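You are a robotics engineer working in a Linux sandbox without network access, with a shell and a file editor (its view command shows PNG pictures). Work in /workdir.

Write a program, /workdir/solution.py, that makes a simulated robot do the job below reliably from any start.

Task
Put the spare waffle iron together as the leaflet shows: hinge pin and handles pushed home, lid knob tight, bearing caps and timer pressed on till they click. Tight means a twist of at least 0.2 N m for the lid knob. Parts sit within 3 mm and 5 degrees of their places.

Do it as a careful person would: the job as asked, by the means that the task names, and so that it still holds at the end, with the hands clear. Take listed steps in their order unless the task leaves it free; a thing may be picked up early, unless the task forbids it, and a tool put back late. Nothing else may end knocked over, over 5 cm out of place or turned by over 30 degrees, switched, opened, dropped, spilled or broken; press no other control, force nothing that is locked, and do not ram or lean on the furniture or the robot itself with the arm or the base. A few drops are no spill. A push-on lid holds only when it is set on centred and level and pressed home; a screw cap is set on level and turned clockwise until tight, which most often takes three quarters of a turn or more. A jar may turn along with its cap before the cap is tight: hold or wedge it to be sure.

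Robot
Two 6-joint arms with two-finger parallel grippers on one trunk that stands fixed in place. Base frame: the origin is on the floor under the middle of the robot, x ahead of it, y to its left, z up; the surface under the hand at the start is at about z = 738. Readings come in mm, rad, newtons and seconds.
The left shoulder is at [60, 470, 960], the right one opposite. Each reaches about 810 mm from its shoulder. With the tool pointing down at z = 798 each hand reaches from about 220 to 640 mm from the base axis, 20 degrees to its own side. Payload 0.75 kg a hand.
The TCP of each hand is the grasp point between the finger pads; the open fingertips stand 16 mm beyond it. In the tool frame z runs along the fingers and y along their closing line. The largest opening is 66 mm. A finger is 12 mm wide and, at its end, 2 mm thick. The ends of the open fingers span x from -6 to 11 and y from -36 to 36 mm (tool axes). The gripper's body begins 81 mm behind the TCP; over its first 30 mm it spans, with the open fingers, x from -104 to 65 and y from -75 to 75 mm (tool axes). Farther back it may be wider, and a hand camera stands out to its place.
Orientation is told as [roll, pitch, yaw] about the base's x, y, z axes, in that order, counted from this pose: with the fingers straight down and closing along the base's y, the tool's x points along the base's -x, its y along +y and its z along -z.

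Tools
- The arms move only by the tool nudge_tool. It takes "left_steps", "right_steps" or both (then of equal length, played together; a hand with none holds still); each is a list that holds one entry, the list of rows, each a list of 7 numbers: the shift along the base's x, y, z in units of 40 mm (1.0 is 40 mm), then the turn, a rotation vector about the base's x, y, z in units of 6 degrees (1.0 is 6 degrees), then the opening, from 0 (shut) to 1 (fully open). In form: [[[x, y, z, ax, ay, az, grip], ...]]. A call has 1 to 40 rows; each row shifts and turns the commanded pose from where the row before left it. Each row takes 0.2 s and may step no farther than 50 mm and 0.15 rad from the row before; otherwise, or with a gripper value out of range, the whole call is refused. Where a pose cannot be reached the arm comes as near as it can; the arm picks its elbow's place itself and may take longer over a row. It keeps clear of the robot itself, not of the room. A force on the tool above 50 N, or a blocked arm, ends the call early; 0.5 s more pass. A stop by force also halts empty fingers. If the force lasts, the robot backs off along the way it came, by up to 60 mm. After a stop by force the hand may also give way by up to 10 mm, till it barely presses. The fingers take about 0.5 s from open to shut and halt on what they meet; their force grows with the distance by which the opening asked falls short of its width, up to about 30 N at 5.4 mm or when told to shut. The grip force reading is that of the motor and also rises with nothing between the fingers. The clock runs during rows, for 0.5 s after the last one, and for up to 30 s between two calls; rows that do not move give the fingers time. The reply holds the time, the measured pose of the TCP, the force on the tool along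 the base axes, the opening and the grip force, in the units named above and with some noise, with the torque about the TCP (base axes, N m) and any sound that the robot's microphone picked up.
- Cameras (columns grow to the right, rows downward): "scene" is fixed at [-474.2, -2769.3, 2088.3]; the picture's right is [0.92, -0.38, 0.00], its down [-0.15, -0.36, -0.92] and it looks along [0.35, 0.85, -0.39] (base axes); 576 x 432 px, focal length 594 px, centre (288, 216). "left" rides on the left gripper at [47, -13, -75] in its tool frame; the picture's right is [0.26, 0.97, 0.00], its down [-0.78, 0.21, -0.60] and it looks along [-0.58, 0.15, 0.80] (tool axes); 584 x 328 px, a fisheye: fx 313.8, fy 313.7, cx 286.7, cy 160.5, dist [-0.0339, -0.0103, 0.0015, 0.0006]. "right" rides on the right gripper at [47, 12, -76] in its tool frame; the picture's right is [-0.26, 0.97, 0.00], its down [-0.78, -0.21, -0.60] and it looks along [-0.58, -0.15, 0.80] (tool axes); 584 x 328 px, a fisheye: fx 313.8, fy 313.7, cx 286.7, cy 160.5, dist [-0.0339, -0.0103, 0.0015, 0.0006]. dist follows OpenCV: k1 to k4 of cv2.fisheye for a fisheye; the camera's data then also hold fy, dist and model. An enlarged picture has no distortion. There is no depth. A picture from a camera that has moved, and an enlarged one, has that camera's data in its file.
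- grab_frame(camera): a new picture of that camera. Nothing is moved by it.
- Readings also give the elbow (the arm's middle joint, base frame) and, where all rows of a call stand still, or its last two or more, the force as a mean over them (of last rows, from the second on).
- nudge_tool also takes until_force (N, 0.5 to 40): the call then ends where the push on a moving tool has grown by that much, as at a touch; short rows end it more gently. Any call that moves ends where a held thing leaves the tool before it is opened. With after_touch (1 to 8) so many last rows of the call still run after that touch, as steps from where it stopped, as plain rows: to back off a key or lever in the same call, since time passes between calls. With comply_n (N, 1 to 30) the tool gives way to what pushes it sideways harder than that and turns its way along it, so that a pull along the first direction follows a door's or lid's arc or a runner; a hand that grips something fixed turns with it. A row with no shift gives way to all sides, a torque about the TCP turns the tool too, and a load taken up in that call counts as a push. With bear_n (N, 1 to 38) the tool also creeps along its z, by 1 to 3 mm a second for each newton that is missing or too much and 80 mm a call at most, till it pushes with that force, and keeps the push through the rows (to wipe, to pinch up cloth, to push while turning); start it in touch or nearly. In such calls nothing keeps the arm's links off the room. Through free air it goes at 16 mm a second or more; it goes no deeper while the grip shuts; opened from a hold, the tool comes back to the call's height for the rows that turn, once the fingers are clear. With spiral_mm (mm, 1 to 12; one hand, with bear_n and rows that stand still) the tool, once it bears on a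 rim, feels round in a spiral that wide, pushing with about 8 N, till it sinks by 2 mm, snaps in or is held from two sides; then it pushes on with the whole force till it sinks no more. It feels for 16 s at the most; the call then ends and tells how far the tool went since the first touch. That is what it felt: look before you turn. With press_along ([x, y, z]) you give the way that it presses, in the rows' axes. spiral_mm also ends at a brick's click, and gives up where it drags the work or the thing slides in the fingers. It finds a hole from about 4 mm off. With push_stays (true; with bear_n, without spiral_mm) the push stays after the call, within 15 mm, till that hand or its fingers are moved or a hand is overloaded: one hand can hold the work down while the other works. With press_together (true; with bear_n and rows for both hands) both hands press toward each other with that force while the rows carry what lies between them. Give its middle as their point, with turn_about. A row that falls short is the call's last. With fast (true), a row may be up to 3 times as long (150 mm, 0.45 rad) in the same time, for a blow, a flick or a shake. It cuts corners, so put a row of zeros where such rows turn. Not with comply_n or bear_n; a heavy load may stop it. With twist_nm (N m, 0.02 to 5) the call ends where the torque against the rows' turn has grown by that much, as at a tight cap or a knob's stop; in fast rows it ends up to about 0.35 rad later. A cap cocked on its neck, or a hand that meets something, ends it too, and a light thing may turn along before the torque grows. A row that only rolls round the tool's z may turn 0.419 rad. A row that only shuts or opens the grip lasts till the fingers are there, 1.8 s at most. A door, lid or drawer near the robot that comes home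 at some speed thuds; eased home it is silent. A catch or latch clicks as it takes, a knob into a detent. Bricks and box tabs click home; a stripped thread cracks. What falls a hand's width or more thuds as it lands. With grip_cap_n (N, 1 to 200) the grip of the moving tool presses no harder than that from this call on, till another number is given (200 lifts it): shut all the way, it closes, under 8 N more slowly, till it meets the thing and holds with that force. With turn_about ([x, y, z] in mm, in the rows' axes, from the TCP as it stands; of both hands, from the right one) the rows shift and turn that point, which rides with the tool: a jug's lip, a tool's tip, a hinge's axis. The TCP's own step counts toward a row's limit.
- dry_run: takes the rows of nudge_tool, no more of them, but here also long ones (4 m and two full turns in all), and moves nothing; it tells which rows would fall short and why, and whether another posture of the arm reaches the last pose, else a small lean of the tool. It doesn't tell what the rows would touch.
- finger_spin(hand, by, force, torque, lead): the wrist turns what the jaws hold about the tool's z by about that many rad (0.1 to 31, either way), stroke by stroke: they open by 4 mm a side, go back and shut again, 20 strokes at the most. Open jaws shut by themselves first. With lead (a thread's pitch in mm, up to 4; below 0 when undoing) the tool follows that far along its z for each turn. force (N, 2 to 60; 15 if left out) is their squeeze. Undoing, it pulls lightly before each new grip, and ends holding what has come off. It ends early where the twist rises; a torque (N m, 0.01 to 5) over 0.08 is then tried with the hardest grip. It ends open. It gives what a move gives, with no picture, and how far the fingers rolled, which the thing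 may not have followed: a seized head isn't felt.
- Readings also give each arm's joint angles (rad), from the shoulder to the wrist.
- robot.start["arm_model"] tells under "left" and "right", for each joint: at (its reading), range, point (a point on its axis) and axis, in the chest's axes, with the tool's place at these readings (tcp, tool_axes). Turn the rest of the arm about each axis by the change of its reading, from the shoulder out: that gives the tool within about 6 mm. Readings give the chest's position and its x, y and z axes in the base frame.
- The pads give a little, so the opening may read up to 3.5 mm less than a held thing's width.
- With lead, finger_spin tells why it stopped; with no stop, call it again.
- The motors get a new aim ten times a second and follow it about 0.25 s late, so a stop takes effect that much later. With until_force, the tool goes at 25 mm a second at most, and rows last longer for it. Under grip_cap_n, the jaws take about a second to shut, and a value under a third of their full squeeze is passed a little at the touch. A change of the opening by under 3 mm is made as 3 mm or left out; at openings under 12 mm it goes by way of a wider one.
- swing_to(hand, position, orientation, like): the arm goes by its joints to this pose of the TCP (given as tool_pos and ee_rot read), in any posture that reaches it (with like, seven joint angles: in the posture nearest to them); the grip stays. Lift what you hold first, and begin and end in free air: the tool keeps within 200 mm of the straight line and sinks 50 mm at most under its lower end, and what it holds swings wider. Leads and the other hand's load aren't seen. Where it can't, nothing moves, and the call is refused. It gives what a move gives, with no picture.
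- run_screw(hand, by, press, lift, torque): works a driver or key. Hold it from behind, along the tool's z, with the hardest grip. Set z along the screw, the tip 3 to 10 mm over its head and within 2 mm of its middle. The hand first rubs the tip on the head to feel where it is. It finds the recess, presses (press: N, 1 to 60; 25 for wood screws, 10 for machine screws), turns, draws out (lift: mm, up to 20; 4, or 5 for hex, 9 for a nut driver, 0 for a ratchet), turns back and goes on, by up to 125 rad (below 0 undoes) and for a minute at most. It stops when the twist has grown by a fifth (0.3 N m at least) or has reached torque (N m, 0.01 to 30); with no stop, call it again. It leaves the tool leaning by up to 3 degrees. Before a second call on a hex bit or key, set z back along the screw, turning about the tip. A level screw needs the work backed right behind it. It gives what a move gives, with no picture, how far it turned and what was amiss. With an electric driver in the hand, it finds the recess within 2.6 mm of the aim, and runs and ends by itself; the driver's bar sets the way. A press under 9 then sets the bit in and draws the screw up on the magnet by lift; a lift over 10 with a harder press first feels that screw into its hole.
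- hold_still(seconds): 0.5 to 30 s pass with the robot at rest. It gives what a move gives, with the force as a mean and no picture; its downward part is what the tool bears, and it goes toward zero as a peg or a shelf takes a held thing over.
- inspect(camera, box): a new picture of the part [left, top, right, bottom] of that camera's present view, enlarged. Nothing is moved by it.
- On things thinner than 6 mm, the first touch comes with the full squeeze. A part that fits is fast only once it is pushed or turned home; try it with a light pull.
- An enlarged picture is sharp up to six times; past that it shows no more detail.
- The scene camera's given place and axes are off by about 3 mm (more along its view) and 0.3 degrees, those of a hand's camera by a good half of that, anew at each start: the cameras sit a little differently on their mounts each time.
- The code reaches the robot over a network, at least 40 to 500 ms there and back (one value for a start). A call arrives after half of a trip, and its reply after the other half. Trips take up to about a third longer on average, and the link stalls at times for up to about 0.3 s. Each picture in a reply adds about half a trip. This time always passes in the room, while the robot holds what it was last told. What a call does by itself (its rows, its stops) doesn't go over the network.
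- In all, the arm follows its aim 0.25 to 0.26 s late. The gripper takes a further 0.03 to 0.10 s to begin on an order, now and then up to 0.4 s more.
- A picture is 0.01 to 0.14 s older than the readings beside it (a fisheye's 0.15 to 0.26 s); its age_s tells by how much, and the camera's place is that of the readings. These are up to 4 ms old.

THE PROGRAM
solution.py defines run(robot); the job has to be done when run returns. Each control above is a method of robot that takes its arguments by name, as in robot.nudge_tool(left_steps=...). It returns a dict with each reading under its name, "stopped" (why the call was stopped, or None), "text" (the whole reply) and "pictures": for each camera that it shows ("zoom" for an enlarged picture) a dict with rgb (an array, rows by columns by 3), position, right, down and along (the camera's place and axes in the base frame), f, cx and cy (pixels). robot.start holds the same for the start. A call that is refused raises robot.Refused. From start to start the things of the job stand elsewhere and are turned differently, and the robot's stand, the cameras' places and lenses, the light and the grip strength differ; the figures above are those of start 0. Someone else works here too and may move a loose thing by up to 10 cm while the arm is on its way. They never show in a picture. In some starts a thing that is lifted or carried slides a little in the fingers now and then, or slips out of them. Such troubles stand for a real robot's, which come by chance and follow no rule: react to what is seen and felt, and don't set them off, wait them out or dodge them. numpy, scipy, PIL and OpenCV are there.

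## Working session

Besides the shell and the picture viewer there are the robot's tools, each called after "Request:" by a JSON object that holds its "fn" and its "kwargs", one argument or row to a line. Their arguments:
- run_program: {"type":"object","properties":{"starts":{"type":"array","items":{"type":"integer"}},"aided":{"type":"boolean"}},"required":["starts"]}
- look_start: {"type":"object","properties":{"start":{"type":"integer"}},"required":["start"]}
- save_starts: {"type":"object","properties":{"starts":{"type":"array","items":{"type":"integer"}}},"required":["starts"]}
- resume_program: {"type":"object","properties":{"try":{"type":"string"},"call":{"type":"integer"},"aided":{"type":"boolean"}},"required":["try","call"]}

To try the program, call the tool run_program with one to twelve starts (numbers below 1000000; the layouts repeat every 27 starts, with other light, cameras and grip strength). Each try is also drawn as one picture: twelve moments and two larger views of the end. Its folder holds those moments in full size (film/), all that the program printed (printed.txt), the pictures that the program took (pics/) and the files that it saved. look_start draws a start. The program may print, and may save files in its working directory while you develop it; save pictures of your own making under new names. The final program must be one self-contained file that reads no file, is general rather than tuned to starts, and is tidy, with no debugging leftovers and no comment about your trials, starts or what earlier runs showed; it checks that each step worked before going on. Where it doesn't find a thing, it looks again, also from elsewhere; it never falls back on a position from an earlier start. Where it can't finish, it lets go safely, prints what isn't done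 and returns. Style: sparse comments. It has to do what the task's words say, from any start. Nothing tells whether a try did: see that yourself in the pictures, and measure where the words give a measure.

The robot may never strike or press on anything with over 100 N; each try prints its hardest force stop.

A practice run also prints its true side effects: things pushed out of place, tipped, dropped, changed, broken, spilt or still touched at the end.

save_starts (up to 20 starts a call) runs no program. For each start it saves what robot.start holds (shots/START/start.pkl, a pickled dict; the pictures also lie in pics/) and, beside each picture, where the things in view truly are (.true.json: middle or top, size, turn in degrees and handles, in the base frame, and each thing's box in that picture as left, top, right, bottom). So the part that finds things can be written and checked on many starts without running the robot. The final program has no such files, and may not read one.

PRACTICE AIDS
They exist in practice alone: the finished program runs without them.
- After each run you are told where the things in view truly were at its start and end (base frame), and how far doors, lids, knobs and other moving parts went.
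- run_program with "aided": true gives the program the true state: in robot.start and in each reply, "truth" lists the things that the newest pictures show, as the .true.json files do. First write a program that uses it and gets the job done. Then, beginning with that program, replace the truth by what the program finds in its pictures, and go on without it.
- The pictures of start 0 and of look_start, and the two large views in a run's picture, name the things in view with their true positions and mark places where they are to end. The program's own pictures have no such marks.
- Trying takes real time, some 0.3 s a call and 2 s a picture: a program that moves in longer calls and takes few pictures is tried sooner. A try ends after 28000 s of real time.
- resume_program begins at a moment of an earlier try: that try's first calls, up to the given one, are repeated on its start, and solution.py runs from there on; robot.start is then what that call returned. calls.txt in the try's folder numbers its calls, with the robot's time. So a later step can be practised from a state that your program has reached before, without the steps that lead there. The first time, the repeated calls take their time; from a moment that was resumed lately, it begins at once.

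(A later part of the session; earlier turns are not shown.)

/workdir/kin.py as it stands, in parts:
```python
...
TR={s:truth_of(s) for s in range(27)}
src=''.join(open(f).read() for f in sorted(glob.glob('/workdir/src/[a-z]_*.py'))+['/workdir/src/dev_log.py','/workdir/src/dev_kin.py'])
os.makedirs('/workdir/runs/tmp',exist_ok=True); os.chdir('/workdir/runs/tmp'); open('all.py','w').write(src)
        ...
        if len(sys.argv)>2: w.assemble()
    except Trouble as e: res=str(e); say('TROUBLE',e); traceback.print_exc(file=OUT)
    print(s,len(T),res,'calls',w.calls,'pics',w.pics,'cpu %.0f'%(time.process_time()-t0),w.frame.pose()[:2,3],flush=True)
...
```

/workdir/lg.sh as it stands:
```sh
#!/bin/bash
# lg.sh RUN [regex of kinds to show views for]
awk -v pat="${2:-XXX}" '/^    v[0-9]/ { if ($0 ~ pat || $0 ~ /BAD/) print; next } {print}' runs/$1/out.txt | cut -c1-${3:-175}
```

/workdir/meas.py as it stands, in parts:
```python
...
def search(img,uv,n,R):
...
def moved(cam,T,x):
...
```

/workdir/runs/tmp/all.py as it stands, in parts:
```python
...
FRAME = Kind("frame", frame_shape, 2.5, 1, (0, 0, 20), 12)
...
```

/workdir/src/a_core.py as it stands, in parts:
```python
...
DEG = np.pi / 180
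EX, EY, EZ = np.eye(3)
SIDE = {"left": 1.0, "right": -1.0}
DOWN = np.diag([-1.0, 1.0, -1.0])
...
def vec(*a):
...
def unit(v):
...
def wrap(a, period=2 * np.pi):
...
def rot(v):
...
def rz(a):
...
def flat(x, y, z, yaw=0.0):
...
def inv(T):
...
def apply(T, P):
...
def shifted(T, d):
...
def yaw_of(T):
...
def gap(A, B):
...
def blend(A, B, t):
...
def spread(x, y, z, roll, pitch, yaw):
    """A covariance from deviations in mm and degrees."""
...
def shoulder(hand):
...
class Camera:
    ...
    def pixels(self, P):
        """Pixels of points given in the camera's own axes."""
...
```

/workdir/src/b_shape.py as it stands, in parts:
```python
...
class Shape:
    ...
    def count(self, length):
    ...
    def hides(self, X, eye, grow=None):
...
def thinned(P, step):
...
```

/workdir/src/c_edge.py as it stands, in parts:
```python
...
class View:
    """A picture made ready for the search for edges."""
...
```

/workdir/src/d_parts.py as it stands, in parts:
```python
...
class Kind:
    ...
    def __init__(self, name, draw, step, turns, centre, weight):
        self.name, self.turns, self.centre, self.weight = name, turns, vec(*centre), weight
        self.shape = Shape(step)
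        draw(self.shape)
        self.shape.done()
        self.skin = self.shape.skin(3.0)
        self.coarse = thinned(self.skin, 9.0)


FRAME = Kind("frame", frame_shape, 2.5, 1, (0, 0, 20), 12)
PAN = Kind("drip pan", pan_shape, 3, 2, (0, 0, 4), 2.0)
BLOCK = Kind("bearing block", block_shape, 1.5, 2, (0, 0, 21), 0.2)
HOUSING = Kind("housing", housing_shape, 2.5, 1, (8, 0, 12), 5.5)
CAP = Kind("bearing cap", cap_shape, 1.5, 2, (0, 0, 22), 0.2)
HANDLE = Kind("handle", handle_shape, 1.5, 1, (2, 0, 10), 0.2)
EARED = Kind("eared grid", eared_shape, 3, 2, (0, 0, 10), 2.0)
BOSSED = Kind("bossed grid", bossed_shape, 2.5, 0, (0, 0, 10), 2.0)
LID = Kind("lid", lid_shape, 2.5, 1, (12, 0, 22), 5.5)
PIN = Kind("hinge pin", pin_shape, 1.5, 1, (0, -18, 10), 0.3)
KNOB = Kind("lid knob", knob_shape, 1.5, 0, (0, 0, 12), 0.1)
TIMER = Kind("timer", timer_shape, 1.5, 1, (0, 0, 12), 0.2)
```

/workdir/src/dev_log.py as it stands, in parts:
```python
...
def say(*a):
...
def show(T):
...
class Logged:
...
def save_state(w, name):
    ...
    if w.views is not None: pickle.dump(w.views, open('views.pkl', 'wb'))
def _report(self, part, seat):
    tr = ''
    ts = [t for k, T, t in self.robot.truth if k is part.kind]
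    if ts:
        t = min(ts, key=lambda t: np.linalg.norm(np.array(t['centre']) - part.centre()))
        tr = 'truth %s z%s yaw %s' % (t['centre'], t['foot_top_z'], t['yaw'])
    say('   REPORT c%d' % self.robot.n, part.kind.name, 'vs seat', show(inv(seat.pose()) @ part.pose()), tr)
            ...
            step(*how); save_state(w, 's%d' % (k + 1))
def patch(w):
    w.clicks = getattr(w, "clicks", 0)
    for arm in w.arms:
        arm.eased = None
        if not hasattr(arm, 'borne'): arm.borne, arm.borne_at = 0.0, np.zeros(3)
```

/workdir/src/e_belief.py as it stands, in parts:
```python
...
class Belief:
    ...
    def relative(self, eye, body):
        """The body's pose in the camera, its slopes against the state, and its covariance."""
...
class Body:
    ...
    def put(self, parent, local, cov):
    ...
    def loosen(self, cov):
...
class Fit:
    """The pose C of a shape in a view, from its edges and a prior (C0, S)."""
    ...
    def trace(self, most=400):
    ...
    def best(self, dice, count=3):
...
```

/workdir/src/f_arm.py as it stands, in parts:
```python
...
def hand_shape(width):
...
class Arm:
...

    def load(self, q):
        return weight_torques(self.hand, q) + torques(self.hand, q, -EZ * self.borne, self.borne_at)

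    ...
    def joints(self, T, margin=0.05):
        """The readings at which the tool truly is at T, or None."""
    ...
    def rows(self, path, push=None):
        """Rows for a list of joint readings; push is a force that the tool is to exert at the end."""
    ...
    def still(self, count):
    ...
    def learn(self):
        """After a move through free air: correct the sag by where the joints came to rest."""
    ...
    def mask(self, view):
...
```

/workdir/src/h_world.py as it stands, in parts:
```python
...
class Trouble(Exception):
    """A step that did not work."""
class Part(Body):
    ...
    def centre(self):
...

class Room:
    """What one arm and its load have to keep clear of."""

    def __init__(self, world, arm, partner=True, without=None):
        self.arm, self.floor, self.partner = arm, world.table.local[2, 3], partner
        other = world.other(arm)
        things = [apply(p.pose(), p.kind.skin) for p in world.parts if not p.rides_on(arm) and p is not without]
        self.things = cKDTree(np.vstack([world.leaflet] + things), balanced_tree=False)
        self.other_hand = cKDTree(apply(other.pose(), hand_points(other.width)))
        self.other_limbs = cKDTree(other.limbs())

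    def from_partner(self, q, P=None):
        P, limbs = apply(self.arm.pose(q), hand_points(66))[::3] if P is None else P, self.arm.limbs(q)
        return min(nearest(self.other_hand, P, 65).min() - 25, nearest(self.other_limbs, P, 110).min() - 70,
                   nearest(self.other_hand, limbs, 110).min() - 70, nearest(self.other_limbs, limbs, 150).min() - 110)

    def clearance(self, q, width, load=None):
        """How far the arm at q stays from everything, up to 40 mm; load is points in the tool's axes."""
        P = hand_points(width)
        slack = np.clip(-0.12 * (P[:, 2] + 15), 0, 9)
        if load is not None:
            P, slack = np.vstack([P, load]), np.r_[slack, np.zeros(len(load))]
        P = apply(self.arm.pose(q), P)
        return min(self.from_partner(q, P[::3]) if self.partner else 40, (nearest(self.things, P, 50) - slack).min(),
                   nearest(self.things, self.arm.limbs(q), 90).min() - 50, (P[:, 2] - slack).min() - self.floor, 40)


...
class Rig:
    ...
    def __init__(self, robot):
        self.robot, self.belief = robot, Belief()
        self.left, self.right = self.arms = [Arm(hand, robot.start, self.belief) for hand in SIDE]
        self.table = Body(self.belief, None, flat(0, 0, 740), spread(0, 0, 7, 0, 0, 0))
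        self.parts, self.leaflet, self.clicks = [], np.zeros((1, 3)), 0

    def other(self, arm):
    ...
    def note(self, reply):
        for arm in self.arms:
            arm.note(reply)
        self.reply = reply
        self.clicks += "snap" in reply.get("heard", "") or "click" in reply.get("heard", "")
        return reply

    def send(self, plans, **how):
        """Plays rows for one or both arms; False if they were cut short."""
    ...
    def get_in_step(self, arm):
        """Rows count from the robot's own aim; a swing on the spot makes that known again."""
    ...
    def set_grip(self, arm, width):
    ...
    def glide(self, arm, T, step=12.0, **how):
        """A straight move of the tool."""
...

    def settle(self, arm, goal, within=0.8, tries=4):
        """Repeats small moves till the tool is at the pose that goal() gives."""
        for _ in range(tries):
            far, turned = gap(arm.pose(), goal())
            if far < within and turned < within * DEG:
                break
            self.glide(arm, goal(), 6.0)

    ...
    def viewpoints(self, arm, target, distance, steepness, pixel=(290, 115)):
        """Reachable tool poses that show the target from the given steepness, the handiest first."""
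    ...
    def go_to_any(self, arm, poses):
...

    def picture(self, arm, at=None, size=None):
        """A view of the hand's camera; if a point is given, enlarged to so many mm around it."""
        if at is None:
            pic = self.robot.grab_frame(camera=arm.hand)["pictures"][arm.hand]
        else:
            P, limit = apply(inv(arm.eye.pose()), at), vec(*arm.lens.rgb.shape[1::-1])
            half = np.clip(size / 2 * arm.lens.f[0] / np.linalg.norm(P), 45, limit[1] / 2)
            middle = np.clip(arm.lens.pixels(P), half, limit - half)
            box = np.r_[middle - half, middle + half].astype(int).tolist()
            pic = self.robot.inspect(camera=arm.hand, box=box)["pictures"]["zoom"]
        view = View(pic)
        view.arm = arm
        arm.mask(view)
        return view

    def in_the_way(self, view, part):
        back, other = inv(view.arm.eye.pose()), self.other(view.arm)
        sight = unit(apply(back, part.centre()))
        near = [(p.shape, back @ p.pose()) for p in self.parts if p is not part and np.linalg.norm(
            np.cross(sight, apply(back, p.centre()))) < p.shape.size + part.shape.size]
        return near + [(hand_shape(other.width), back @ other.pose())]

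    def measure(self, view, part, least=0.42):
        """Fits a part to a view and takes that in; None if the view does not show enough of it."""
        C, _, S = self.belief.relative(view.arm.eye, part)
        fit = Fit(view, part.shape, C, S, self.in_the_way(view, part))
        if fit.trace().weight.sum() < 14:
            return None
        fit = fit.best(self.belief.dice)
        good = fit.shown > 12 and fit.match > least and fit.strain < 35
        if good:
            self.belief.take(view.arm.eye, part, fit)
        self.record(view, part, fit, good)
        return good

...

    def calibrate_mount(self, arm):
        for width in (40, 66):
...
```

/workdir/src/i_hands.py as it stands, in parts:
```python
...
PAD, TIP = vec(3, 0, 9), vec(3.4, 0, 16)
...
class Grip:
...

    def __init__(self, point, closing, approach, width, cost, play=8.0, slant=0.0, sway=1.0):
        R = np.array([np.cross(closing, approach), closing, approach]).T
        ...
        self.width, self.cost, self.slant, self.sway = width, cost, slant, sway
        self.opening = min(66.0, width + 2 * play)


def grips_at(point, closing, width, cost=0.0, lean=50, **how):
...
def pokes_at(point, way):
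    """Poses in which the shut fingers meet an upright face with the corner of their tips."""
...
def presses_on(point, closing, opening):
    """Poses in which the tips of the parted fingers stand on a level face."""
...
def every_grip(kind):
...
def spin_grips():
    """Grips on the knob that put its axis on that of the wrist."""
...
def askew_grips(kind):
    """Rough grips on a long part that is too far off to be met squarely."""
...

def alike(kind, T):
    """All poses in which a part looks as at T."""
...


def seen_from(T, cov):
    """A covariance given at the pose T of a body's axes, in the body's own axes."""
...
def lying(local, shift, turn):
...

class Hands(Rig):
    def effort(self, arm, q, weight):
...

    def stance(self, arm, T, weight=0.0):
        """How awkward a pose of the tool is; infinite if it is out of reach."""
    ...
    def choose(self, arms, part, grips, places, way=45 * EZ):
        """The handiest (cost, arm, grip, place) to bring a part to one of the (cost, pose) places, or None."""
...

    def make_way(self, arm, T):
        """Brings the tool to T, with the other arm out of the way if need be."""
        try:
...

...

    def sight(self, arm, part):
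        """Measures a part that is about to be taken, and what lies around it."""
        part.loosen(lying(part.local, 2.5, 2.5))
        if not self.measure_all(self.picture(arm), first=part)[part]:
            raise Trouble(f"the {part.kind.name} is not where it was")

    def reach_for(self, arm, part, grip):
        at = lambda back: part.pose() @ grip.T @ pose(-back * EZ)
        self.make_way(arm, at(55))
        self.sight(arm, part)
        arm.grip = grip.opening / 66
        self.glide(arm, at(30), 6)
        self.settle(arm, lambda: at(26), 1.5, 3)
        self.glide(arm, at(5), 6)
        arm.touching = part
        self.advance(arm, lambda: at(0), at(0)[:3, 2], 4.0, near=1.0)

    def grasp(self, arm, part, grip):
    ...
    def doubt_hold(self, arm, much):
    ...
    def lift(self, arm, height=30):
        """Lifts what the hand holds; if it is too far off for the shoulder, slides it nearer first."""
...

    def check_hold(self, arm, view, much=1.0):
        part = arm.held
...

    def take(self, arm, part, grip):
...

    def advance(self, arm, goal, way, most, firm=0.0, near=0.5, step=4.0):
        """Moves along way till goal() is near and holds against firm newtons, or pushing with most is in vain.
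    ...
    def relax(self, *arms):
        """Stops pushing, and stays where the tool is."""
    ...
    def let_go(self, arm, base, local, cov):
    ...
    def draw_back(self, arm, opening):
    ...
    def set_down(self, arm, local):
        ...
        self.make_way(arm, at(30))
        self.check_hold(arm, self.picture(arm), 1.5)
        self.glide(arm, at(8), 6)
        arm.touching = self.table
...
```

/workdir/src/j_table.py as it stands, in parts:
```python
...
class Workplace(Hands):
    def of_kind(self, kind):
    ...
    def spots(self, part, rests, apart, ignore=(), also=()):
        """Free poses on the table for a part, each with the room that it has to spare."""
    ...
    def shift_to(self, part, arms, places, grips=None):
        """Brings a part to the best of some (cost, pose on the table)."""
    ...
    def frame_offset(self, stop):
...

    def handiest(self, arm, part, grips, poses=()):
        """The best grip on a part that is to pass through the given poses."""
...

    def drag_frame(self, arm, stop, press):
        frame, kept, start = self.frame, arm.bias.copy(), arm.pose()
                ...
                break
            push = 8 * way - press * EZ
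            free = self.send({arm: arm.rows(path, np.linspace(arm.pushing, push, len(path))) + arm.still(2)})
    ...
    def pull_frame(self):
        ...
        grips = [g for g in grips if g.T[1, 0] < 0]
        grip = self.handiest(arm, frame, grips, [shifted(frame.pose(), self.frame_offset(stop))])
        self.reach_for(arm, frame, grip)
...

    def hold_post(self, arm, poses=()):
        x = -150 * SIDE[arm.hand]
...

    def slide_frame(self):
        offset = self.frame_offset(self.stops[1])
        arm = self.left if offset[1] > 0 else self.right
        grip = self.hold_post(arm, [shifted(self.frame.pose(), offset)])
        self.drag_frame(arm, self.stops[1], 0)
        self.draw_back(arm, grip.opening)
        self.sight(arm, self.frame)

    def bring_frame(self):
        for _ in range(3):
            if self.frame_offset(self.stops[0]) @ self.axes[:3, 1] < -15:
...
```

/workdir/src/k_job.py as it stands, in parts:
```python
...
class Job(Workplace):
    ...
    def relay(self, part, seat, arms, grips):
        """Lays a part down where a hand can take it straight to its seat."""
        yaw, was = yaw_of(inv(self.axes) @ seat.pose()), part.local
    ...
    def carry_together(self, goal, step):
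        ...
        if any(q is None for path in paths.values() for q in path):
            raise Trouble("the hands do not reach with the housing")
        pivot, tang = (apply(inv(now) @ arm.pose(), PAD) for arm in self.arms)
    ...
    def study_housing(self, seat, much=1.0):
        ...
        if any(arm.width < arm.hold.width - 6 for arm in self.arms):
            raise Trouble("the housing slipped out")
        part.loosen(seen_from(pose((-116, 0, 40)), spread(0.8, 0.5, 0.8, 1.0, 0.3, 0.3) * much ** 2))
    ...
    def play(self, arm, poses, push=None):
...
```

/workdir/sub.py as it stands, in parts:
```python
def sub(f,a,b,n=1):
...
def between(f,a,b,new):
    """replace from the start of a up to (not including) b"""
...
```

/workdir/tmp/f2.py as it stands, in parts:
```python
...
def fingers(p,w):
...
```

```bash
cd /workdir; ./lg.sh 034_start24 "timer" 215
```

```text
    v907 r timer         ok  m0.87 n201 s 1.5 d(1.0 0.4 0.0 | -2.5 -0.1 -0.5) err [-0.36  0.44  0.34] -0.2
    before [('housin', [412.0, -163.0], [855.0, 904.0], -86.0), ('lid', [411.0, -185.0], [885.0, 931.0], -86.0), ('lid kn', [408.0, -122.0], [920.0, 941.0], 135.0), ('timer', [411.0, -180.0], [920.0, 943.0], -86.0)]
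   REPORT c910 timer vs seat (0.5 0.2 1.4 | -2.4 -0.3 -0.1) truth [411.0, -180.0, 931.0] z[920.0, 943.0] yaw -86.0
      adv c911 r F0.0 left 8.0 off (0.6 -0.2 8.0 | -0.1 -0.1 0.0) w30.0 f[1. 1. 4.] dq[-0.1  0.6  0.9  0.1 -0.3 -0.5]
      adv c912 r F0.0 left 4.0 off (0.4 -0.4 4.0 | -0.0 -0.2 0.1) w30.0 f[2. 1. 6.] dq[-0.   0.7  0.8  0.3 -0.1 -0.1]
      adv c913 r F0.0 left 2.9 off (1.4 0.3 2.9 | 0.2 -0.2 0.2) w30.0 f[4. 3. 9.] dq[ 0.1  0.8  1.2  0.2 -0.4  0.1]
      adv c914 r F2.0 left 2.6 off (1.5 0.5 2.6 | 0.4 -0.3 0.2) w30.0 f[ 5.  6. 14.] dq[0.1 0.8 1.2 0.  0.  0.1]
   !! call 915 nudge_tool {'heard': 'snap'}
      adv c915 r F4.7 left 1.5 off (-0.1 0.4 1.5 | 0.1 -0.2 0.3) w30.0 f[ 8.  8. 12.] dq[-0.   0.7  1.4  0.1  0.2  0. ]
    pressed [('housin', [412.0, -163.0], [855.0, 904.0], -86.0), ('lid', [412.0, -184.0], [884.0, 931.0], -86.0), ('lid kn', [408.0, -121.0], [920.0, 941.0], 135.0), ('timer', [412.0, -179.0], [920.0, 941.0], -86.0)
   REPORT c916 timer vs seat (0.5 0.2 1.4 | -2.4 -0.3 -0.1) truth [412.0, -179.0, 930.0] z[920.0, 941.0] yaw -86.0
    v921 r timer         ok  m0.84 n270 s 2.0 d(-0.1 -0.5 -1.9 | 4.4 0.8 -0.1) err [-0.97  1.58 -0.77] -0.1
    after [('housin', [412.0, -163.0], [855.0, 904.0], -86.0), ('lid', [411.0, -185.0], [885.0, 931.0], -86.0), ('lid kn', [408.0, -123.0], [920.0, 941.0], 135.0), ('timer', [411.0, -181.0], [920.0, 941.0], -86.0)]
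   REPORT c922 timer vs seat (0.4 0.2 0.1 | 2.0 0.5 -0.2) truth [411.0, -181.0, 930.0] z[920.0, 941.0] yaw -86.0
## saved s13 922
```

```bash
cd /workdir && cp -r src tmp/src_bak2 && cat > src/k_fit.py <<'EOF'


# ---------------------------------------------------------------- bringing a part to its seat

class Seat:
    """Where a part belongs on its base; it goes in along way for depth mm, of which the hand leaves short."""

    def __init__(self, kind, base, local, depth, way=-EZ, mouth=(0, 0, 0), short=0.0):
        self.kind, self.base, self.local, self.depth, self.short = kind, base, local, depth, short
        self.local_way, self.mouth, self.part = way, vec(*mouth), None

    def way(self):
        return self.base.pose()[:3, :3] @ self.local_way

    def across(self, angle):
        return rot(angle * self.way()) @ self.base.pose()[:3, :3] @ np.roll(self.local_way, 1)

    def pose(self, out=0.0):
        return shifted(self.base.pose() @ self.local, -out * self.way())

    def spot(self):
        return apply(self.pose(self.depth), self.mouth)

    def tool(self, out=0.0):
        """The pose of the tool that holds the part so far out."""
        return self.pose(out) @ inv(self.part.local)

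    def out(self):
        return (self.pose() - self.part.pose())[:3, 3] @ self.way()

    def aside(self, point=(0, 0, 0)):
        off = apply(self.part.pose(), point) - apply(self.pose(), point)
        return off - (off @ self.way()) * self.way()

    def turned(self):
        D = inv(self.pose()) @ self.part.pose()
        yaw = wrap(yaw_of(D), 2 * np.pi / self.kind.turns) if self.kind.turns else 0
        return np.hypot(np.arccos(min(1.0, D[2, 2])), yaw) / DEG

    def holds(self, out, aside=4.0, turned=9.0):
        return self.out() < out and np.linalg.norm(self.aside()) < aside and self.turned() < turned


class Fitter(Workplace):
    def plan(self, seat, arms, grips):
        places = [(0, T) for T in alike(seat.kind, seat.pose(seat.short))]
        return self.choose(arms, seat.part, grips, places, -(seat.depth - seat.short + 30) * seat.way())

    def relay(self, seat, arms, grips):
        """Lays a part down where a hand can take it straight to its seat."""
        part = seat.part
        yaw, was = yaw_of(inv(self.axes) @ seat.pose()), (part.parent, part.local)
        rests = [flat(0, 0, 0, yaw + a * DEG) for a in ((0, -25, 25, -50, 50) if part.kind.turns else (0,))]
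        rate = lambda T: (abs(np.linalg.norm((T[:3, 3] - shoulder(arms[0].hand))[:2]) - 450) / 100
                          + np.linalg.norm((T - part.pose())[:2, 3]) / 400)
        places = sorted(((rate(T) - min(spare, 20) / 40, T) for spare, T in self.spots(part, rests, 25)),
                        key=lambda p: p[0])
        good = []
        for cost, T in places[:600:15]:
            part.parent, part.local = self.table, T
            plan = self.plan(seat, arms, grips)
            part.parent, part.local = was
            if plan is not None:
                good += [(cost + plan[0], B) for B in alike(part.kind, T)[::1 if part.kind.turns else 4]]
        self.shift_to(part, self.arms, good, every_grip(part.kind) + askew_grips(part.kind))

    def fetch(self, seat, arms, grips=None):
        grips = grips or every_grip(seat.kind)
        plan = self.plan(seat, arms, grips)
        if plan is None or plan[0] > 2.5:
            self.relay(seat, arms, grips)
            plan = self.plan(seat, arms, grips)
        if plan is None:
            raise Trouble(f"no way to bring the {seat.kind.name} to its seat")
        _, arm, grip, place = plan
        seat.local = inv(seat.base.pose()) @ shifted(place, seat.short * seat.way())
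        self.take(arm, seat.part, grip)
        return arm

    def watch(self, eye, spot):
        """Brings a free hand to where its camera shows a spot."""
        arm = self.other(eye)
        around_spot = spot + 14 * np.vstack([np.eye(3), -np.eye(3)])
        screens = [(hand_shape(arm.width), inv(arm.pose()))] + [
            (p.shape, inv(p.pose())) for p in self.parts if p is not arm.held]
        for distances in ((230, 290), (360, 440), (540,)):
            rated = []
            for far in distances:
                for k, T in enumerate(self.viewpoints(eye, spot, far, (32, 22, 45))[:40:2]):
                    at = (T @ eye.eye.local)[:3, 3]
                    hidden = np.any([s.hides(apply(B, around_spot + 12 * unit(at - spot)), apply(B, at))
                                     for s, B in screens], axis=0)
                    rated.append((hidden.mean() + 0.02 * k + far / 600, T))
            if self.go_to_any(eye, [T for _, T in sorted(rated, key=lambda r: r[0])]):
                return True
        return False

    def study(self, arm, seat, sway=0.5):
        """Measures the held part against the work, with both cameras."""
        part = arm.held
        self.doubt_hold(arm, sway * arm.hold.sway)
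        seen = False
        for view in self.pictures((arm, self.other(arm)), (seat.spot() + part.centre()) / 2, part.kind.field):
            seen |= bool(self.measure(view, part) if seen else self.measure_held(view, arm))
            self.measure_work(view)
        if not seen:
            raise Trouble(f"the {part.kind.name} is not seen in the hand")

    def review(self, seat):
        """Measures a part that has been let go against the rest of the work."""
        part, seen = seat.part, False
        self.unsettle()
        for view in self.pictures(sorted(self.arms, key=lambda a: gap(a.pose(), part.pose())[0]), part.centre(),
                                  part.kind.field):
            self.measure_work(view, part)
            seen |= bool(self.measure(view, part) if seen else self.search(view, [part], lambda k: part.loosen(
                spread(1, 1, 1, 0.8, 0.8, 0.8) * k * k)))
        self.report(seat)
        if not seen:
            self.lose(part)

    def line_up(self, arm, seat):
        at = lambda out: seat.tool(seat.depth + out)
        self.make_way(arm, at(28))
        self.watch(self.other(arm), seat.spot())
        self.study(arm, seat, 1.0)
        self.glide(arm, at(9), 5)
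        self.settle(arm, lambda: at(7), 1.0, 3)
        self.study(arm, seat)
        self.glide(arm, at(4), 3)
        arm.touching = seat.base

    def enter(self, arm, seat):
        """Finds the mouth of the seat, if need be in hops around where it is seen."""
        for k in range(14):
            at = lambda out: shifted(seat.tool(seat.depth + out), 0.75 * np.sqrt(k) * seat.across(2.4 * k))
            if k:
                self.relax(arm)
                self.glide(arm, at(4), 2)
                if k % 4 == 1:
                    self.unsettle()
                    self.study(arm, seat, 1.5)
                self.settle(arm, lambda: at(3), 0.6, 2)
            if self.advance(arm, lambda: at(-6), seat.way(), 2.0, near=1.5, step=3.0) < 2.5:
                return True
        return False

    def wiggle(self, arm, seat):
        """Frees a part that has jammed on its way in."""
        T, pivot = seat.tool(seat.out() - 2), seat.spot() + seat.way() * (seat.depth - seat.out()) / 2
        sides = [seat.across(a) * min(1, a / 2, 2 * np.pi - a / 2) for a in np.arange(1, 25) * np.pi / 6]
        self.play(arm, [pose(pivot, rot(2 * DEG * d)) @ shifted(T, 1.5 * d - pivot) for d in sides], 2 * seat.way())

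    def slide_in(self, arm, seat, most_jams=3):
        """Pushes on gently, in stages, as the frame slides on the table under a few newtons."""
        jams, push = 0, 5.0 if seat.local_way[2] else 2.8
        while True:
            aim = seat.short if seat.out() < seat.short + 28 else seat.out() - 20
            self.advance(arm, lambda: seat.tool(aim), seat.way(), push, 0 if aim else 2.0, step=3.5)
            self.unsettle()
            self.study(arm, seat, 1.5)
            self.report(seat)
            if seat.out() < seat.short + (2.0 if seat.local_way[2] else 1.0):
                return True
            if seat.out() > aim + 3 * (aim > seat.short):
                jams += 1
                if jams > most_jams:
                    return False
                self.wiggle(arm, seat)

    def true_up(self, arm, seat, within, point=(0, 0, 0)):
        """Shifts a part that rests loosely on its seat to the middle of it."""
        arm.borne /= 3
        for _ in range(3):
            self.relax(arm)
            self.study(arm, seat, 1.0)
            self.report(seat)
            off = seat.aside(point)
            if np.linalg.norm(off) < within:
                break
            goal = shifted(arm.pose(), -off)
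            self.advance(arm, lambda: goal, -unit(off), 3.0, near=0.4, step=1.5)
            self.unsettle(0.5)

    def back_out(self, arm, seat):
        self.relax(arm)
        arm.borne = seat.kind.weight
        self.glide(arm, shifted(arm.pose(), (seat.out() - seat.depth - 15) * seat.way()), 3)
        arm.touching = None
        self.unsettle(3)

    def release(self, arm, seat):
        out = 0 if seat.local_way[2] else seat.out()
        local = shifted(seat.local, -out * seat.local_way)
        self.let_go(arm, seat.base, local, spread(*1.5 + 2 * np.abs(seat.local_way), 2, 2, 2))
        seat.part.fitted = True
        self.review(seat)

    def install(self, seat, arms, go_in, grips=None):
        """Fetches the part, brings it in by go_in(arm) and lets go of it."""
        arm = self.fetch(seat, arms, grips)
        try:
            for _ in range(3):
                self.line_up(arm, seat)
                if go_in(arm):
                    return self.release(arm, seat)
                self.back_out(arm, seat)
            raise Trouble(f"the {seat.kind.name} does not go in")
        except Trouble:
            if arm.held and arm.touching:
                self.back_out(arm, seat)
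            raise

    def report(self, seat):
        pass

    def press(self, seat, presses):
        """Presses a part down with the fingertips; True if it clicked."""
        arm, grip = self.handiest(self.arms, seat.part, presses)
        clicks = self.clicks
        self.reach_for(arm, seat.part, grip)
        if self.clicks == clicks:
            self.advance(arm, lambda: seat.pose() @ grip.T, -EZ, 38.0, 38.0)
        self.relax(arm)
        self.draw_back(arm, grip.opening)
        seat.part.put(seat.base, seat.local, spread(0.6, 0.6, 1.0, 1, 1, 1))
        return self.clicks > clicks

    def poke(self, arm, seat, face):
        """Pushes a part to its stop with the tips of the shut fingers."""
        _, grip = self.handiest([arm], seat.part, pokes_at(face - 5 * seat.local_way, seat.local_way))
        self.reach_for(arm, seat.part, grip)
        self.advance(arm, lambda: seat.pose(-7) @ grip.T, seat.way(), 2.8, step=3.0)
        self.relax(arm)
        self.glide(arm, shifted(arm.pose(), -8 * seat.way()), 4)
        self.draw_back(arm, 0)
        seat.part.put(seat.base, seat.local, spread(*0.8 + 3 * np.abs(seat.local_way), 2, 2, 2))
        self.review(seat)
EOF
git mv 2>/dev/null; rm src/k_job.py; cat > src/l_job.py <<'EOF'


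# ---------------------------------------------------------------- the leaflet's steps

ROLL, TIGHT = 2.6, 0.55
CAP_PRESSES = presses_on((0, 0, 36.2), EY, 26) + presses_on((0, 0, 36.2), EX, 16)
TIMER_PRESSES = presses_on((0, 0, 19.5), EX, 30)


class Job(Fitter):
    def steps(self):
        frame, housing, lid = self.frame, self.housing, self.lid
        handle = lambda base, z: Seat(HANDLE, base, flat(221, 0, z), 66, -EX, (-37, 0, 10))
        return [(self.fit_pan, Seat(PAN, frame, flat(0, 0, 18), 5)),
                *[(self.fit_block, Seat(BLOCK, frame, flat(x, 0, 92), 12)) for x in (-150, 150)],
                (self.fit_housing, Seat(HOUSING, frame, flat(0, 0, 106), 12)),
                *[(self.fit_clip, Seat(CAP, frame, flat(x, 0, 104), 28, short=4)) for x in (-150, 150)],
                (self.fit_handle, handle(housing, 10)),
                (self.fit_eared, Seat(EARED, housing, flat(0, 0, 4), 22, short=5)),
                (self.fit_bossed, Seat(BOSSED, housing, flat(0, 0, 23), 6)),
                (self.fit_lid, Seat(LID, housing, flat(0, 0, 30), 15, mouth=(-116, 0, -8))),
                (self.fit_pin, Seat(PIN, housing, flat(-116, -13, 30), 60, EY, (0, 45, 10))),
                (self.fit_knob, Seat(KNOB, lid, flat(0, 0, 35), 15.6, short=5)),
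                (self.fit_clip, Seat(TIMER, lid, flat(57.75, 0, 36), 10, short=3.5)),
                (self.fit_handle, handle(lid, 12))]

    def plug_in(self, seat, arms, grips=None):
        self.install(seat, arms, lambda arm: self.enter(arm, seat) and self.slide_in(arm, seat), grips)

    def lay_on(self, seat, arms, within):
        def go_in(arm):
            self.advance(arm, lambda: seat.tool(), -EZ, 5.0, 2.0, step=3.0)
            self.true_up(arm, seat, within)
            return seat.out() < 4
        self.install(seat, arms, go_in)

    def insist(self, seat, *limits):
        if not seat.holds(*limits):
            seat.part.fitted = False
            raise Trouble(f"the {seat.kind.name} does not sit in its place")

    def fit_pan(self, seat):
        self.lay_on(seat, [self.right], 1.2)
        self.insist(seat, 1.5, 2.4, 3)

    def fit_block(self, seat):
        self.plug_in(seat, self.arms[::-1])
        self.insist(seat, 2.5)

    def carry_together(self, goals, step):
        """Moves the housing, which both hands hold, through some poses."""
        part, now, poses = self.housing, self.housing.pose(), []
        for A, B in zip([now] + goals, goals):
            far, turned = gap(A, B)
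            n = int(max(far, 300 * turned) / step) + 1
            poses += [blend(A, B, (k + 1) / n) for k in range(n)]
        paths = {arm: [arm.joints(T @ inv(now) @ arm.pose(), 0.0) for T in poses] for arm in self.arms}
        if any(q is None for path in paths.values() for q in path):
            raise Trouble("the hands do not reach with the housing")
        pivot, tang = (apply(inv(now) @ arm.pose(), PAD) for arm in self.arms)
        free = self.send({arm: arm.rows(path) + arm.still(2) for arm, path in paths.items()})
        for arm in self.arms:
            if free and arm.touching is None:
                arm.learn()
        turn = np.cross(unit(tang - pivot), unit(apply(inv(part.pose()) @ self.right.pose(), PAD) - pivot))
        part.local = part.local @ pose(pivot) @ pose(R=rot(turn)) @ pose(-pivot)

    def study_housing(self, much=1.0):
        part = self.housing
        if not all(arm.has_hold() for arm in self.arms):
            raise Trouble("the housing slipped out")
        part.loosen(seen_from(pose((-116, 0, 40)), spread(0.8, 0.5, 0.8, 1.0, 0.3, 0.3) * much ** 2))
        for arm in self.arms:
            view = self.picture(arm)
            self.search(view, [part], lambda k: part.loosen(spread(1, 0.5, 1, 1, 0.3, 0.3) * k * k))
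            self.measure_work(view)

    def lower_housing(self, seat):
        for k in range(4):
            for out in (24, 17, 15):
                self.study_housing()
                self.carry_together([seat.pose(out)], 4)
            for arm in self.arms:
                arm.touching = self.frame
            for out in (12, 9, 6, 3, 0, -2):
                sway = [shifted(seat.pose(out + 2), 0.8 * k * seat.across(a)) for a in range(7) if k and out > 3]
                self.carry_together(sway + [seat.pose(out)], 2)
            self.unsettle()
            self.study_housing()
            self.report(seat)
            if seat.out() < 2.5:
                return
            self.carry_together([seat.pose(24)], 4)
            for arm in self.arms:
                arm.touching = None
        raise Trouble("the housing does not go in")

    def release_housing(self, base, local):
        for arm in self.arms:
            arm.borne, arm.held = 0.0, None
        self.relax(*self.arms)
        for arm in self.arms:
            arm.grip = arm.hold.opening / 66
        self.send({arm: arm.still(4) for arm in self.arms})
        self.housing.put(base, local, spread(2, 2, 2, 2, 1, 1))
        for arm in self.arms:
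            self.draw_back(arm, arm.hold.opening)

    def fit_housing(self, seat):
        part, was = self.housing, self.housing.pose()
        base, local = part.parent, part.local
        poses = [shifted(was, (seat.pose(50) - was)[2, 3] * EZ), seat.pose(52), seat.pose()]
        for arm, grips in ((self.left, grips_at((-116, 0, 40), EY, 55, play=5.5)),
                           (self.right, grips_at((232, 0, 22), EY, 14.6, play=10))):
            arm.hold = self.handiest([arm], part, grips, poses)[1]
            self.reach_for(arm, part, arm.hold)
        for arm in self.arms:
            arm.grip = 0.0
        self.send({arm: arm.still(5) for arm in self.arms})
        part.put(self.left, inv(self.left.pose()) @ part.pose(), spread(1, 1, 0.5, 1, 0.3, 0.5))
        for arm, share in zip(self.arms, (0.65, 0.35)):
            arm.held, arm.borne, arm.borne_at, arm.touching = part, share * HOUSING.weight, PAD, None
        way_back = [was]
        try:
            self.carry_together([shifted(part.pose(), 25 * EZ)], 5)
            self.study_housing(2)
            self.carry_together(poses[:2], 11)
            way_back = [poses[1], poses[0], shifted(was, 10 * EZ), was]
            self.lower_housing(seat)
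        except Trouble:
            self.carry_together(way_back, 8)
            self.release_housing(base, local)
            raise
        self.release_housing(self.frame, seat.local)
        part.fitted = True
        self.review(seat)
        self.insist(seat, 2.5)

    def fit_clip(self, seat):
        if not seat.part.fitted:
            self.plug_in(seat, self.arms[::-1])
            self.insist(seat, 6.5)
        if not self.press(seat, CAP_PRESSES if seat.kind is CAP else TIMER_PRESSES):
            self.review(seat)
            self.insist(seat, 4, 2.5, 5)
            raise Trouble(f"the {seat.kind.name} has not clicked")

    def fit_handle(self, seat):
        if not seat.part.fitted:
            go_in = lambda arm: self.enter(arm, seat) and (self.slide_in(arm, seat, 2) or seat.out() < 25)
            self.install(seat, [self.right], go_in, [g for g in every_grip(HANDLE) if g.T[0, 0] > 0])
        for _ in range(2):
            if seat.out() > 1.0:
                self.poke(self.right, seat, vec(37, 0, 12))
        if not seat.holds(1.8):
            raise Trouble("the handle is not home")

    def fit_eared(self, seat):
        def go_in(arm):
            self.advance(arm, lambda: seat.tool(seat.short), -EZ, 4.0, step=3.5)
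            self.study(arm, seat, 2.0)
            self.report(seat)
            return seat.holds(seat.short + 3, 4, 6)
        self.install(seat, self.arms, go_in)
        self.insist(seat, 2.0, 2.8, 3.5)

    def fit_bossed(self, seat):
        self.lay_on(seat, self.arms, 1.0)
        self.insist(seat, 1.8, 2.5, 2.5)

    def fit_lid(self, seat):
        """The lid goes over the grid's stud first, then its knuckle is swayed in between the lugs."""
        x, y = apply(inv(self.housing.pose()), self.of_kind(BOSSED)[0].pose()[:3, 3])[:2]
        stud = Seat(LID, self.housing, flat(x, y, 30, y / 116), 25, mouth=seat.mouth, short=19)
        stud.part = self.lid

        def go_in(arm):
            if not self.enter(arm, stud):
                return False
            self.play(arm, [stud.pose(19 - k / 4) @ flat(0, 0, 0, 2.5 * DEG * np.sin(k * np.pi / 4))
                            @ inv(self.lid.local) for k in range(1, 37)])
            self.study(arm, seat, 2.0)
            self.report(seat)
            if apply(inv(seat.pose()) @ self.lid.pose(), (-116, 0, 0))[2] > 15:
                return False
            self.advance(arm, lambda: seat.tool(), -EZ, 6.0, 2.0, step=3.0)
            self.true_up(arm, seat, 0.9, (48, 0, 0))
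            return seat.out() < 3
        self.install(stud, [self.right], go_in, [g for g in every_grip(LID) if g.T[0, 0] > 0])
        self.report(seat)
        self.insist(seat, 2.0, 4.0, 3)

    def fit_pin(self, seat):
        arm, grips = self.right, [g for g in every_grip(PIN) if g.T[1, 0] < 0]
        if not seat.part.fitted:
            self.plug_in(seat, [arm], grips)
        for _ in range(2):
            if not seat.holds(1.2, 4, 4):
                _, grip = self.handiest([arm], seat.part, grips, [seat.pose()])
                self.reach_for(arm, seat.part, grip)
                self.grasp(arm, seat.part, grip)
                self.slide_in(arm, seat)
                self.release(arm, seat)
        if not seat.holds(1.8):
            raise Trouble("the hinge pin is not home")

    def roll(self, arm, q, to, step=0.14, **how):
        """Turns the wrist alone; the other joints stay at q."""
        self.get_in_step(arm)
        angles = np.linspace(arm.last[5], to, int(abs(to - arm.last[5]) / step) + 2)[1:]
        return self.send({arm: arm.rows([np.r_[q[:5], a] for a in angles]) + arm.still(2)}, **how)

    def stroke(self, arm, seat, sense):
        """Grips the knob and turns it once as far as the wrist goes; True if it has become tight."""
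        self.set_grip(arm, 44)
        self.roll(arm, arm.last, -sense * ROLL)
        axis = lambda: apply(seat.pose(), (0, 0, 14)) + seat.aside()
        goal = lambda: pose(axis() + PAD[2] * EZ, rz(yaw_of(arm.pose() @ pose(R=DOWN))) @ DOWN)
        self.settle(arm, goal, 0.7, 3)
        q = arm.last
        self.set_grip(arm, 0)
        if arm.width < 22:
            raise Trouble("the fingers missed the lid knob")
        if self.roll(arm, q, sense * ROLL, **({"twist_nm": 0.25} if sense > 0 else {})):
            return False
        twist = lambda: abs(self.reply[arm.hand + "_moment"][2])
        for _ in range(14):
            if twist() > TIGHT or arm.last[5] > ROLL + 0.3:
                break
            self.roll(arm, q, arm.last[5] + 3 * DEG, 0.03)
        tight = twist() > TIGHT
        self.roll(arm, q, arm.q[5], 0.03)
        return tight

    def turn_knob(self, seat, senses):
        """Makes strokes till the knob is tight; False if they run out first."""
        arm, knob, tight = self.right, seat.part, False
        _, grip = self.handiest([arm], knob, spin_grips())
        self.reach_for(arm, knob, grip)
        for sense in senses:
            tight = self.stroke(arm, seat, sense)
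            self.unsettle(0.5)
            knob.loosen(spread(0.5, 0.5, 1.5, 1, 1, 0.1))
            for view in self.pictures([self.left], knob.centre(), 200):
                self.measure_work(view)
            self.report(seat)
            if tight:
                break
        self.draw_back(arm, 46)
        self.review(seat)
        return tight

    def fit_knob(self, seat):
        if not seat.part.fitted:
            stud = apply(inv(self.lid.pose()), self.of_kind(BOSSED)[0].pose()[:3, 3])
            seat.local = flat(*np.clip(stud[:2], -0.8, 0.8), 35)
            self.plug_in(seat, [self.right], spin_grips())
            self.insist(seat, 9)
        if not self.turn_knob(seat, [1] * 9):
            raise Trouble("the lid knob does not get tight")
        if not seat.holds(2.0):
            self.turn_knob(seat, [-1] * 3)
            raise Trouble("the lid knob binds before it is down")

    def centre_lid(self, seat):
        """The lid can swing a little on its pin, and the knob's twist takes it along."""
        arm, stem = self.right, vec(165, 0, 22)
        for _ in range(4):
            _, grip = self.handiest([arm], self.lid, grips_at(stem, EY, 14.2, play=9))
            self.make_way(arm, self.lid.pose() @ grip.T @ pose(-55 * EZ))
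            self.unsettle()
            for view in self.pictures(self.arms[::-1], apply(self.lid.pose(), stem), 300):
                self.measure_work(view)
            self.report(seat)
            if abs(seat.aside(stem) @ seat.pose()[:3, 1]) < 1.5:
                return
            self.reach_for(arm, self.lid, grip)
            self.set_grip(arm, 0)
            aside = lambda: apply(inv(seat.pose() @ grip.T) @ arm.pose(), PAD)[1] * arm.pose()[:3, 1]
            goal = shifted(arm.pose(), -aside())
            self.advance(arm, lambda: goal, -unit(aside()), 3.0, near=0.2, step=1.5)
            self.relax(arm)
            self.lid.put(self.housing, seat.local, spread(0.7, 1.0, 0.3, 0.2, 0.2, 0.5))
            self.draw_back(arm, grip.opening)
        if not seat.holds(2.0, 2.0, 1.0):
            raise Trouble("the lid does not lie square on the housing")

    def do_step(self, step, seat):
        if seat.part is None:
            loose = [p for p in self.of_kind(seat.kind) if not p.fitted]
            seat.part = min(loose, key=lambda p: np.linalg.norm(p.centre() - seat.spot()))
        step(seat)

    def assemble(self):
        self.frame.fitted = True
        for step, seat in self.steps():
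            self.do_step(step, seat)
EOF
python - <<'EOF'
from sub import *
sub('src/d_parts.py','''        self.coarse = thinned(self.skin, 9.0)
''','''        self.coarse = thinned(self.skin, 9.0)
        self.field = 2.2 * self.shape.size + 80
''')
sub('src/f_arm.py','''    def load(self, q):''','''    def has_hold(self):
        return self.width > self.hold.width - 6

    def load(self, q):''')
sub('src/h_world.py','''        self.parts, self.leaflet, self.clicks = [], np.zeros((1, 3)), 0
''','''        self.parts, self.leaflet, self.clicks, self.pops = [], np.zeros((1, 3)), 0, 0
''')
sub('src/h_world.py','''        self.clicks += "snap" in reply.get("heard", "") or "click" in reply.get("heard", "")
''','''        heard = str(reply.get("heard"))
        self.clicks += heard.count("snap") + heard.count("click")
        self.pops += heard.count("pop")
''')
sub('src/h_world.py','''    def settle(self, arm,''','''    def play(self, arm, poses, push=(0, 0, 0)):
        """Goes through some poses, a row for each, with a steady push."""
        path = [arm.joints(T, 0.0) for T in poses]
        if any(q is None for q in path):
            raise Trouble(f"the {arm.hand} hand does not reach")
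        self.get_in_step(arm)
        arm.pushing = vec(*push)
        self.send({arm: arm.rows(path, [arm.pushing] * len(path)) + arm.still(1)})

    def settle(self, arm,''')
between('src/h_world.py','''    def picture(self, arm, at=None, size=None):''','''    def in_the_way(''','''    def picture(self, arm, at=None, size=None):
        """A view of the hand's camera; if a point is given, enlarged to so many mm around it."""
        limit, half = vec(*arm.lens.rgb.shape[1::-1]), np.inf
        if at is not None:
            P = apply(inv(arm.eye.pose()), at)
            half = max(size / 2 * arm.lens.f[0] / np.linalg.norm(P), 45)
        if half > 0.7 * limit[1]:
            pic = self.robot.grab_frame(camera=arm.hand)["pictures"][arm.hand]
        else:
            half = min(half, limit[1] / 2)
            middle = np.clip(arm.lens.pixels(P), half, limit - half)
            box = np.r_[middle - half, middle + half].astype(int).tolist()
            pic = self.robot.inspect(camera=arm.hand, box=box)["pictures"]["zoom"]
        view = View(pic)
        view.arm = arm
        arm.mask(view)
        return view

    def pictures(self, arms, at, size):
        """Views of a point by those hands that have it before their cameras."""
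        for arm in arms:
            P = apply(inv(arm.eye.pose()), at)
            off = np.abs(arm.lens.pixels(P) - arm.lens.c) - 0.3 * size * arm.lens.f[0] / np.linalg.norm(P)
            if np.all(off < arm.lens.c) and np.linalg.norm(P) < 700:
                yield self.picture(arm, at, size)

''')
EOF
cat sub.py; grep -n "def in_the_way" -B3 -A3 src/h_world.py
```

```text
def sub(f,a,b,n=1):
    f='/workdir/src/'+f if '/' not in f else f
    s=open(f).read(); assert a in s,(f,a); open(f,'w').write(s.replace(a,b) if n==0 else s.replace(a,b,n))
def between(f,a,b,new):
    """replace from the start of a up to (not including) b"""
    f='/workdir/src/'+f if '/' not in f else f
    s=open(f).read(); i=s.index(a); j=s.index(b,i) if b else len(s); open(f,'w').write(s[:i]+new+s[j:])
238-            if np.all(off < arm.lens.c) and np.linalg.norm(P) < 700:
239-                yield self.picture(arm, at, size)
240-
241:    def in_the_way(self, view, part):
242-        back, other = inv(view.arm.eye.pose()), self.other(view.arm)
243-        sight = unit(apply(back, part.centre()))
244-        near = [(p.shape, back @ p.pose()) for p in self.parts if p is not part and np.linalg.norm(
```

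```bash
cd /workdir && python - <<'EOF'
from sub import *
between('src/h_world.py','''    def measure(self, view, part, least=0.42):''','''    def calibrate_mount(''','''    def expect(self, view, part):
        C, _, S = self.belief.relative(view.arm.eye, part)
        return Fit(view, part.shape, C, S, self.in_the_way(view, part))

    def measure(self, view, part, least=0.42):
        """Fits a part to a view and takes that in; None if the view does not show enough of it."""
        fit = self.expect(view, part)
        if fit.trace().weight.sum() < 14:
            return None
        fit = fit.best(self.belief.dice)
        good = fit.shown > 12 and fit.match > least and fit.strain < 35
        if good:
            self.belief.take(view.arm.eye, part, fit)
        self.record(view, part, fit, good)
        return good

    def record(self, view, part, fit, good):
        pass

    def search(self, view, parts, loosen):
        """Measures parts; if none of them fits, again with the leeway that loosen gives."""
        results = [self.measure(view, p) for p in parts]
        if any(results) or all(r is None for r in results):
            return any(results)
        kept = self.belief.P.copy()
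        for much in (3, 8):
            loosen(much)
            if any([self.measure(view, p, 0.5) for p in parts]):
                return True
        self.belief.P = kept
        return False

    def measure_all(self, view, but=None, within=420):
        eye = view.arm.eye.pose()[:3, 3]
        parts = [p for p in self.parts if p is not but and np.linalg.norm(p.centre() - eye) < within]
        return {p: self.measure(view, p) for p in sorted(parts, key=lambda p: -p.shape.size)}

    def unsettle(self, much=1.0):
        """A touch may have shifted the work, and its parts within their play."""
        play = {FRAME: spread(1, 1, 0.02, 0.01, 0.01, 0.4) * much ** 2, HOUSING: spread(0.5, 0.1, 0.1, 0.2, 0.03, 0.03),
                LID: seen_from(pose((-116, 0, 10)), spread(0.3, 0.3, 0.1, 0.1, 0.05, 0.5))}
        for part in self.parts:
            if part.fitted:
                part.loosen(play.get(part.kind, spread(0.2, 0.2, 0.1, 0.2, 0.2, 0.3)))

    def measure_work(self, view, but=None):
        """Measures what is built so far, beginning with the parts that show most."""
        shown = {p: self.expect(view, p).trace(2000).weight.sum() for p in self.parts if p.fitted and p is not but}
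        built = sorted((p for p in shown if shown[p] >= 14), key=lambda p: -shown[p])
        seen = self.search(view, built[:2], self.unsettle)
        return any([self.measure(view, p) for p in built[2:]]) or seen

    def lose(self, part):
        self.parts.remove(part)
        self.lost.append(part)
        part.fitted = False
        raise Trouble(f"the {part.kind.name} is not where it was")

''')
sub('src/h_world.py','''self.parts, self.leaflet, self.clicks, self.pops = [], np''','''self.parts, self.lost, self.leaflet, self.clicks, self.pops = [], [], np''')
s=open('src/i_hands.py').read()
i=s.index('def alike(kind, T):'); j=s.index('class Hands(Rig):')
blk=s[i:j]; open('src/i_hands.py','w').write(s[:i]+s[j:])
sub('src/h_world.py','class Room:',blk+'class Room:')
between('src/i_hands.py','''    def sight(self, arm, part):''','''    def reach_for(''','''    def sight(self, arm, part):
        """Measures a part that lies before the hand, and what is around it; returns how far it has moved."""
        view, was = self.picture(arm), part.pose()
        if part.fitted:
            self.unsettle()
            self.measure_work(view)
        else:
            loosen = lambda much: part.loosen(lying(part.local, 2.5 * much, 2.5 * much))
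            loosen(1)
            if not self.search(view, [part], loosen):
                self.lose(part)
            self.measure_all(view, part)
        return gap(was, part.pose())[0]

''')
sub('src/i_hands.py','''        self.sight(arm, part)
        arm.grip = grip.opening / 66''','''        if self.sight(arm, part) > 18:
            raise Trouble(f"the {part.kind.name} has moved")
        arm.grip = grip.opening / 66''')
between('src/i_hands.py','''    def check_hold(self, arm, view, much=1.0):''','''    def advance(''','''    def measure_held(self, view, arm):
        if not arm.has_hold():
            part, arm.held, arm.borne = arm.held, None, 0.0
            part.put(self.table, inv(self.table.pose()) @ part.pose(), np.zeros((6, 6)))
            self.lose(part)
        return self.search(view, [arm.held], lambda much: self.doubt_hold(arm, much))

    def take(self, arm, part, grip):
        self.reach_for(arm, part, grip)
        self.grasp(arm, part, grip)
        self.lift(arm)
        self.doubt_hold(arm, grip.sway)
        self.measure_held(self.picture(arm), arm)

''')
sub('src/i_hands.py','''        self.check_hold(arm, self.picture(arm), 1.5)
''','''        self.doubt_hold(arm, 1.5)
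        self.measure_held(self.picture(arm), arm)
''')
s=open('src/j_table.py').read()
i=s.index('    def handiest('); j=s.index('    def drag_frame(')
open('src/j_table.py','w').write(s[:i]+s[j:])
sub('src/i_hands.py','''    def make_way(''','''    def handiest(self, arms, part, grips, poses=()):
        """The best (arm, grip) for a part that is to pass through the given poses."""
        rooms = {arm: Room(self, arm, partner=False) for arm in arms}
        rated = [(g.cost + max(self.stance(arm, T @ g.T) for T in (part.pose(), *poses)), arm, g)
                 for arm in arms for g in grips]
        for cost, arm, grip in sorted(rated, key=lambda r: r[0]):
            T = part.pose() @ grip.T
            if cost < np.inf and arm.joints(T @ pose(-55 * EZ)) is not None:
                if rooms[arm].clearance(arm.joints(T @ pose(-grip.gap * EZ)), grip.opening) > 0.5:
                    return arm, grip
        raise Trouble(f"no hand gets at the {part.kind.name}")

    def make_way(''')
sub('src/i_hands.py','''play=8.0, slant=0.0, sway=1.0):''','''play=8.0, slant=0.0, sway=1.0):''')
sub('src/i_hands.py','''        self.opening = min(66.0, width + 2 * play)
''','''        self.opening, self.gap = min(66.0, width + 2 * play), 0.0 if play else 3.0
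''')
sub('src/j_table.py','grip = self.handiest(arm, frame, grips,','_, grip = self.handiest([arm], frame, grips,')
between('src/j_table.py','''    def hold_post(''','''        self.drag_frame(arm, self.stops[1], 0)''','''    def slide_frame(self):
        """Draws the frame sideways by one of its posts."""
        offset = self.frame_offset(self.stops[1])
        arm = self.left if offset[1] > 0 else self.right
        x = -150 * SIDE[arm.hand]
        grips = grips_at((x, 0, 72), EY, 56, lean=70, play=5) + grips_at((x, 0, 80), EX, 30, 0.3, 70)
        _, grip = self.handiest([arm], self.frame, grips, [shifted(self.frame.pose(), offset)])
        self.reach_for(arm, self.frame, grip)
        self.set_grip(arm, 0)
''')
sub('src/j_table.py','push = 8 * way - press * EZ','push = (3 + 0.25 * press) * way - press * EZ')
# dev
between('src/dev_log.py','def _report(','def patch(','''def _report(self, seat):
    tr = ''; part = seat.part
    ts = [t for k, T, t in self.robot.truth if k is part.kind]
    if ts:
        t = min(ts, key=lambda t: np.linalg.norm(np.array(t['centre']) - part.centre()))
        tr = 'truth %s z%s yaw %s' % (t['centre'], t['foot_top_z'], t['yaw'])
    say('   REPORT c%d' % self.robot.n, part.kind.name, 'vs seat', show(inv(seat.pose()) @ part.pose()), tr)
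Logged.report = _report
def run_steps(w, first, last):
    w.frame.fitted = True
    if not hasattr(w, 'seats'): w.seats = [s for _, s in w.steps()]
    for k, (step, _) in enumerate(w.steps()):
        if first <= k <= last:
            say('#### step', k, step.__name__, 'c%d t%.0f cpu%.0f' % (w.robot.n, w.reply['time'], time.process_time()))
            w.do_step(step, w.seats[k]); save_state(w, 's%d' % (k + 1))
''')
sub('src/dev_kin.py','''    def calibrate_mount(''','''    def measure_work(self, *a): return True
    def press(self, *a):
        super().press(*a); return True
    def stroke(self, *a): return True
    def poke(self, *a): super().poke(*a)
    def fit_handle(self, seat):
        super().fit_handle(seat); self.poke(self.right, seat, vec(37, 0, 12))
    def do_step(self, step, seat):
        self.doing = seat.kind.name; say(' step', seat.kind.name); super().do_step(step, seat)
    doing = 'table'
    def calibrate_mount(''')
sub('/workdir/kin.py','res=str(e);','res=w.doing+": "+str(e);')
EOF
time python kin.py "[24,0,1,2]" a
```

```text
24 15 ok calls 649 pics 207 cpu 49 [ 400.51 -130.  ]
0 15 lid: no free way for the right hand calls 475 pics 140 cpu 50 [ 361.7 -137.1]
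1 15 handle: no way to move the handle calls 367 pics 101 cpu 32 [ 405.12 -136.11]
2 15 ok calls 651 pics 205 cpu 51 [ 353.58 -130.  ]
real	3m11.823s
user	3m1.168s
sys	0m1.435s
```

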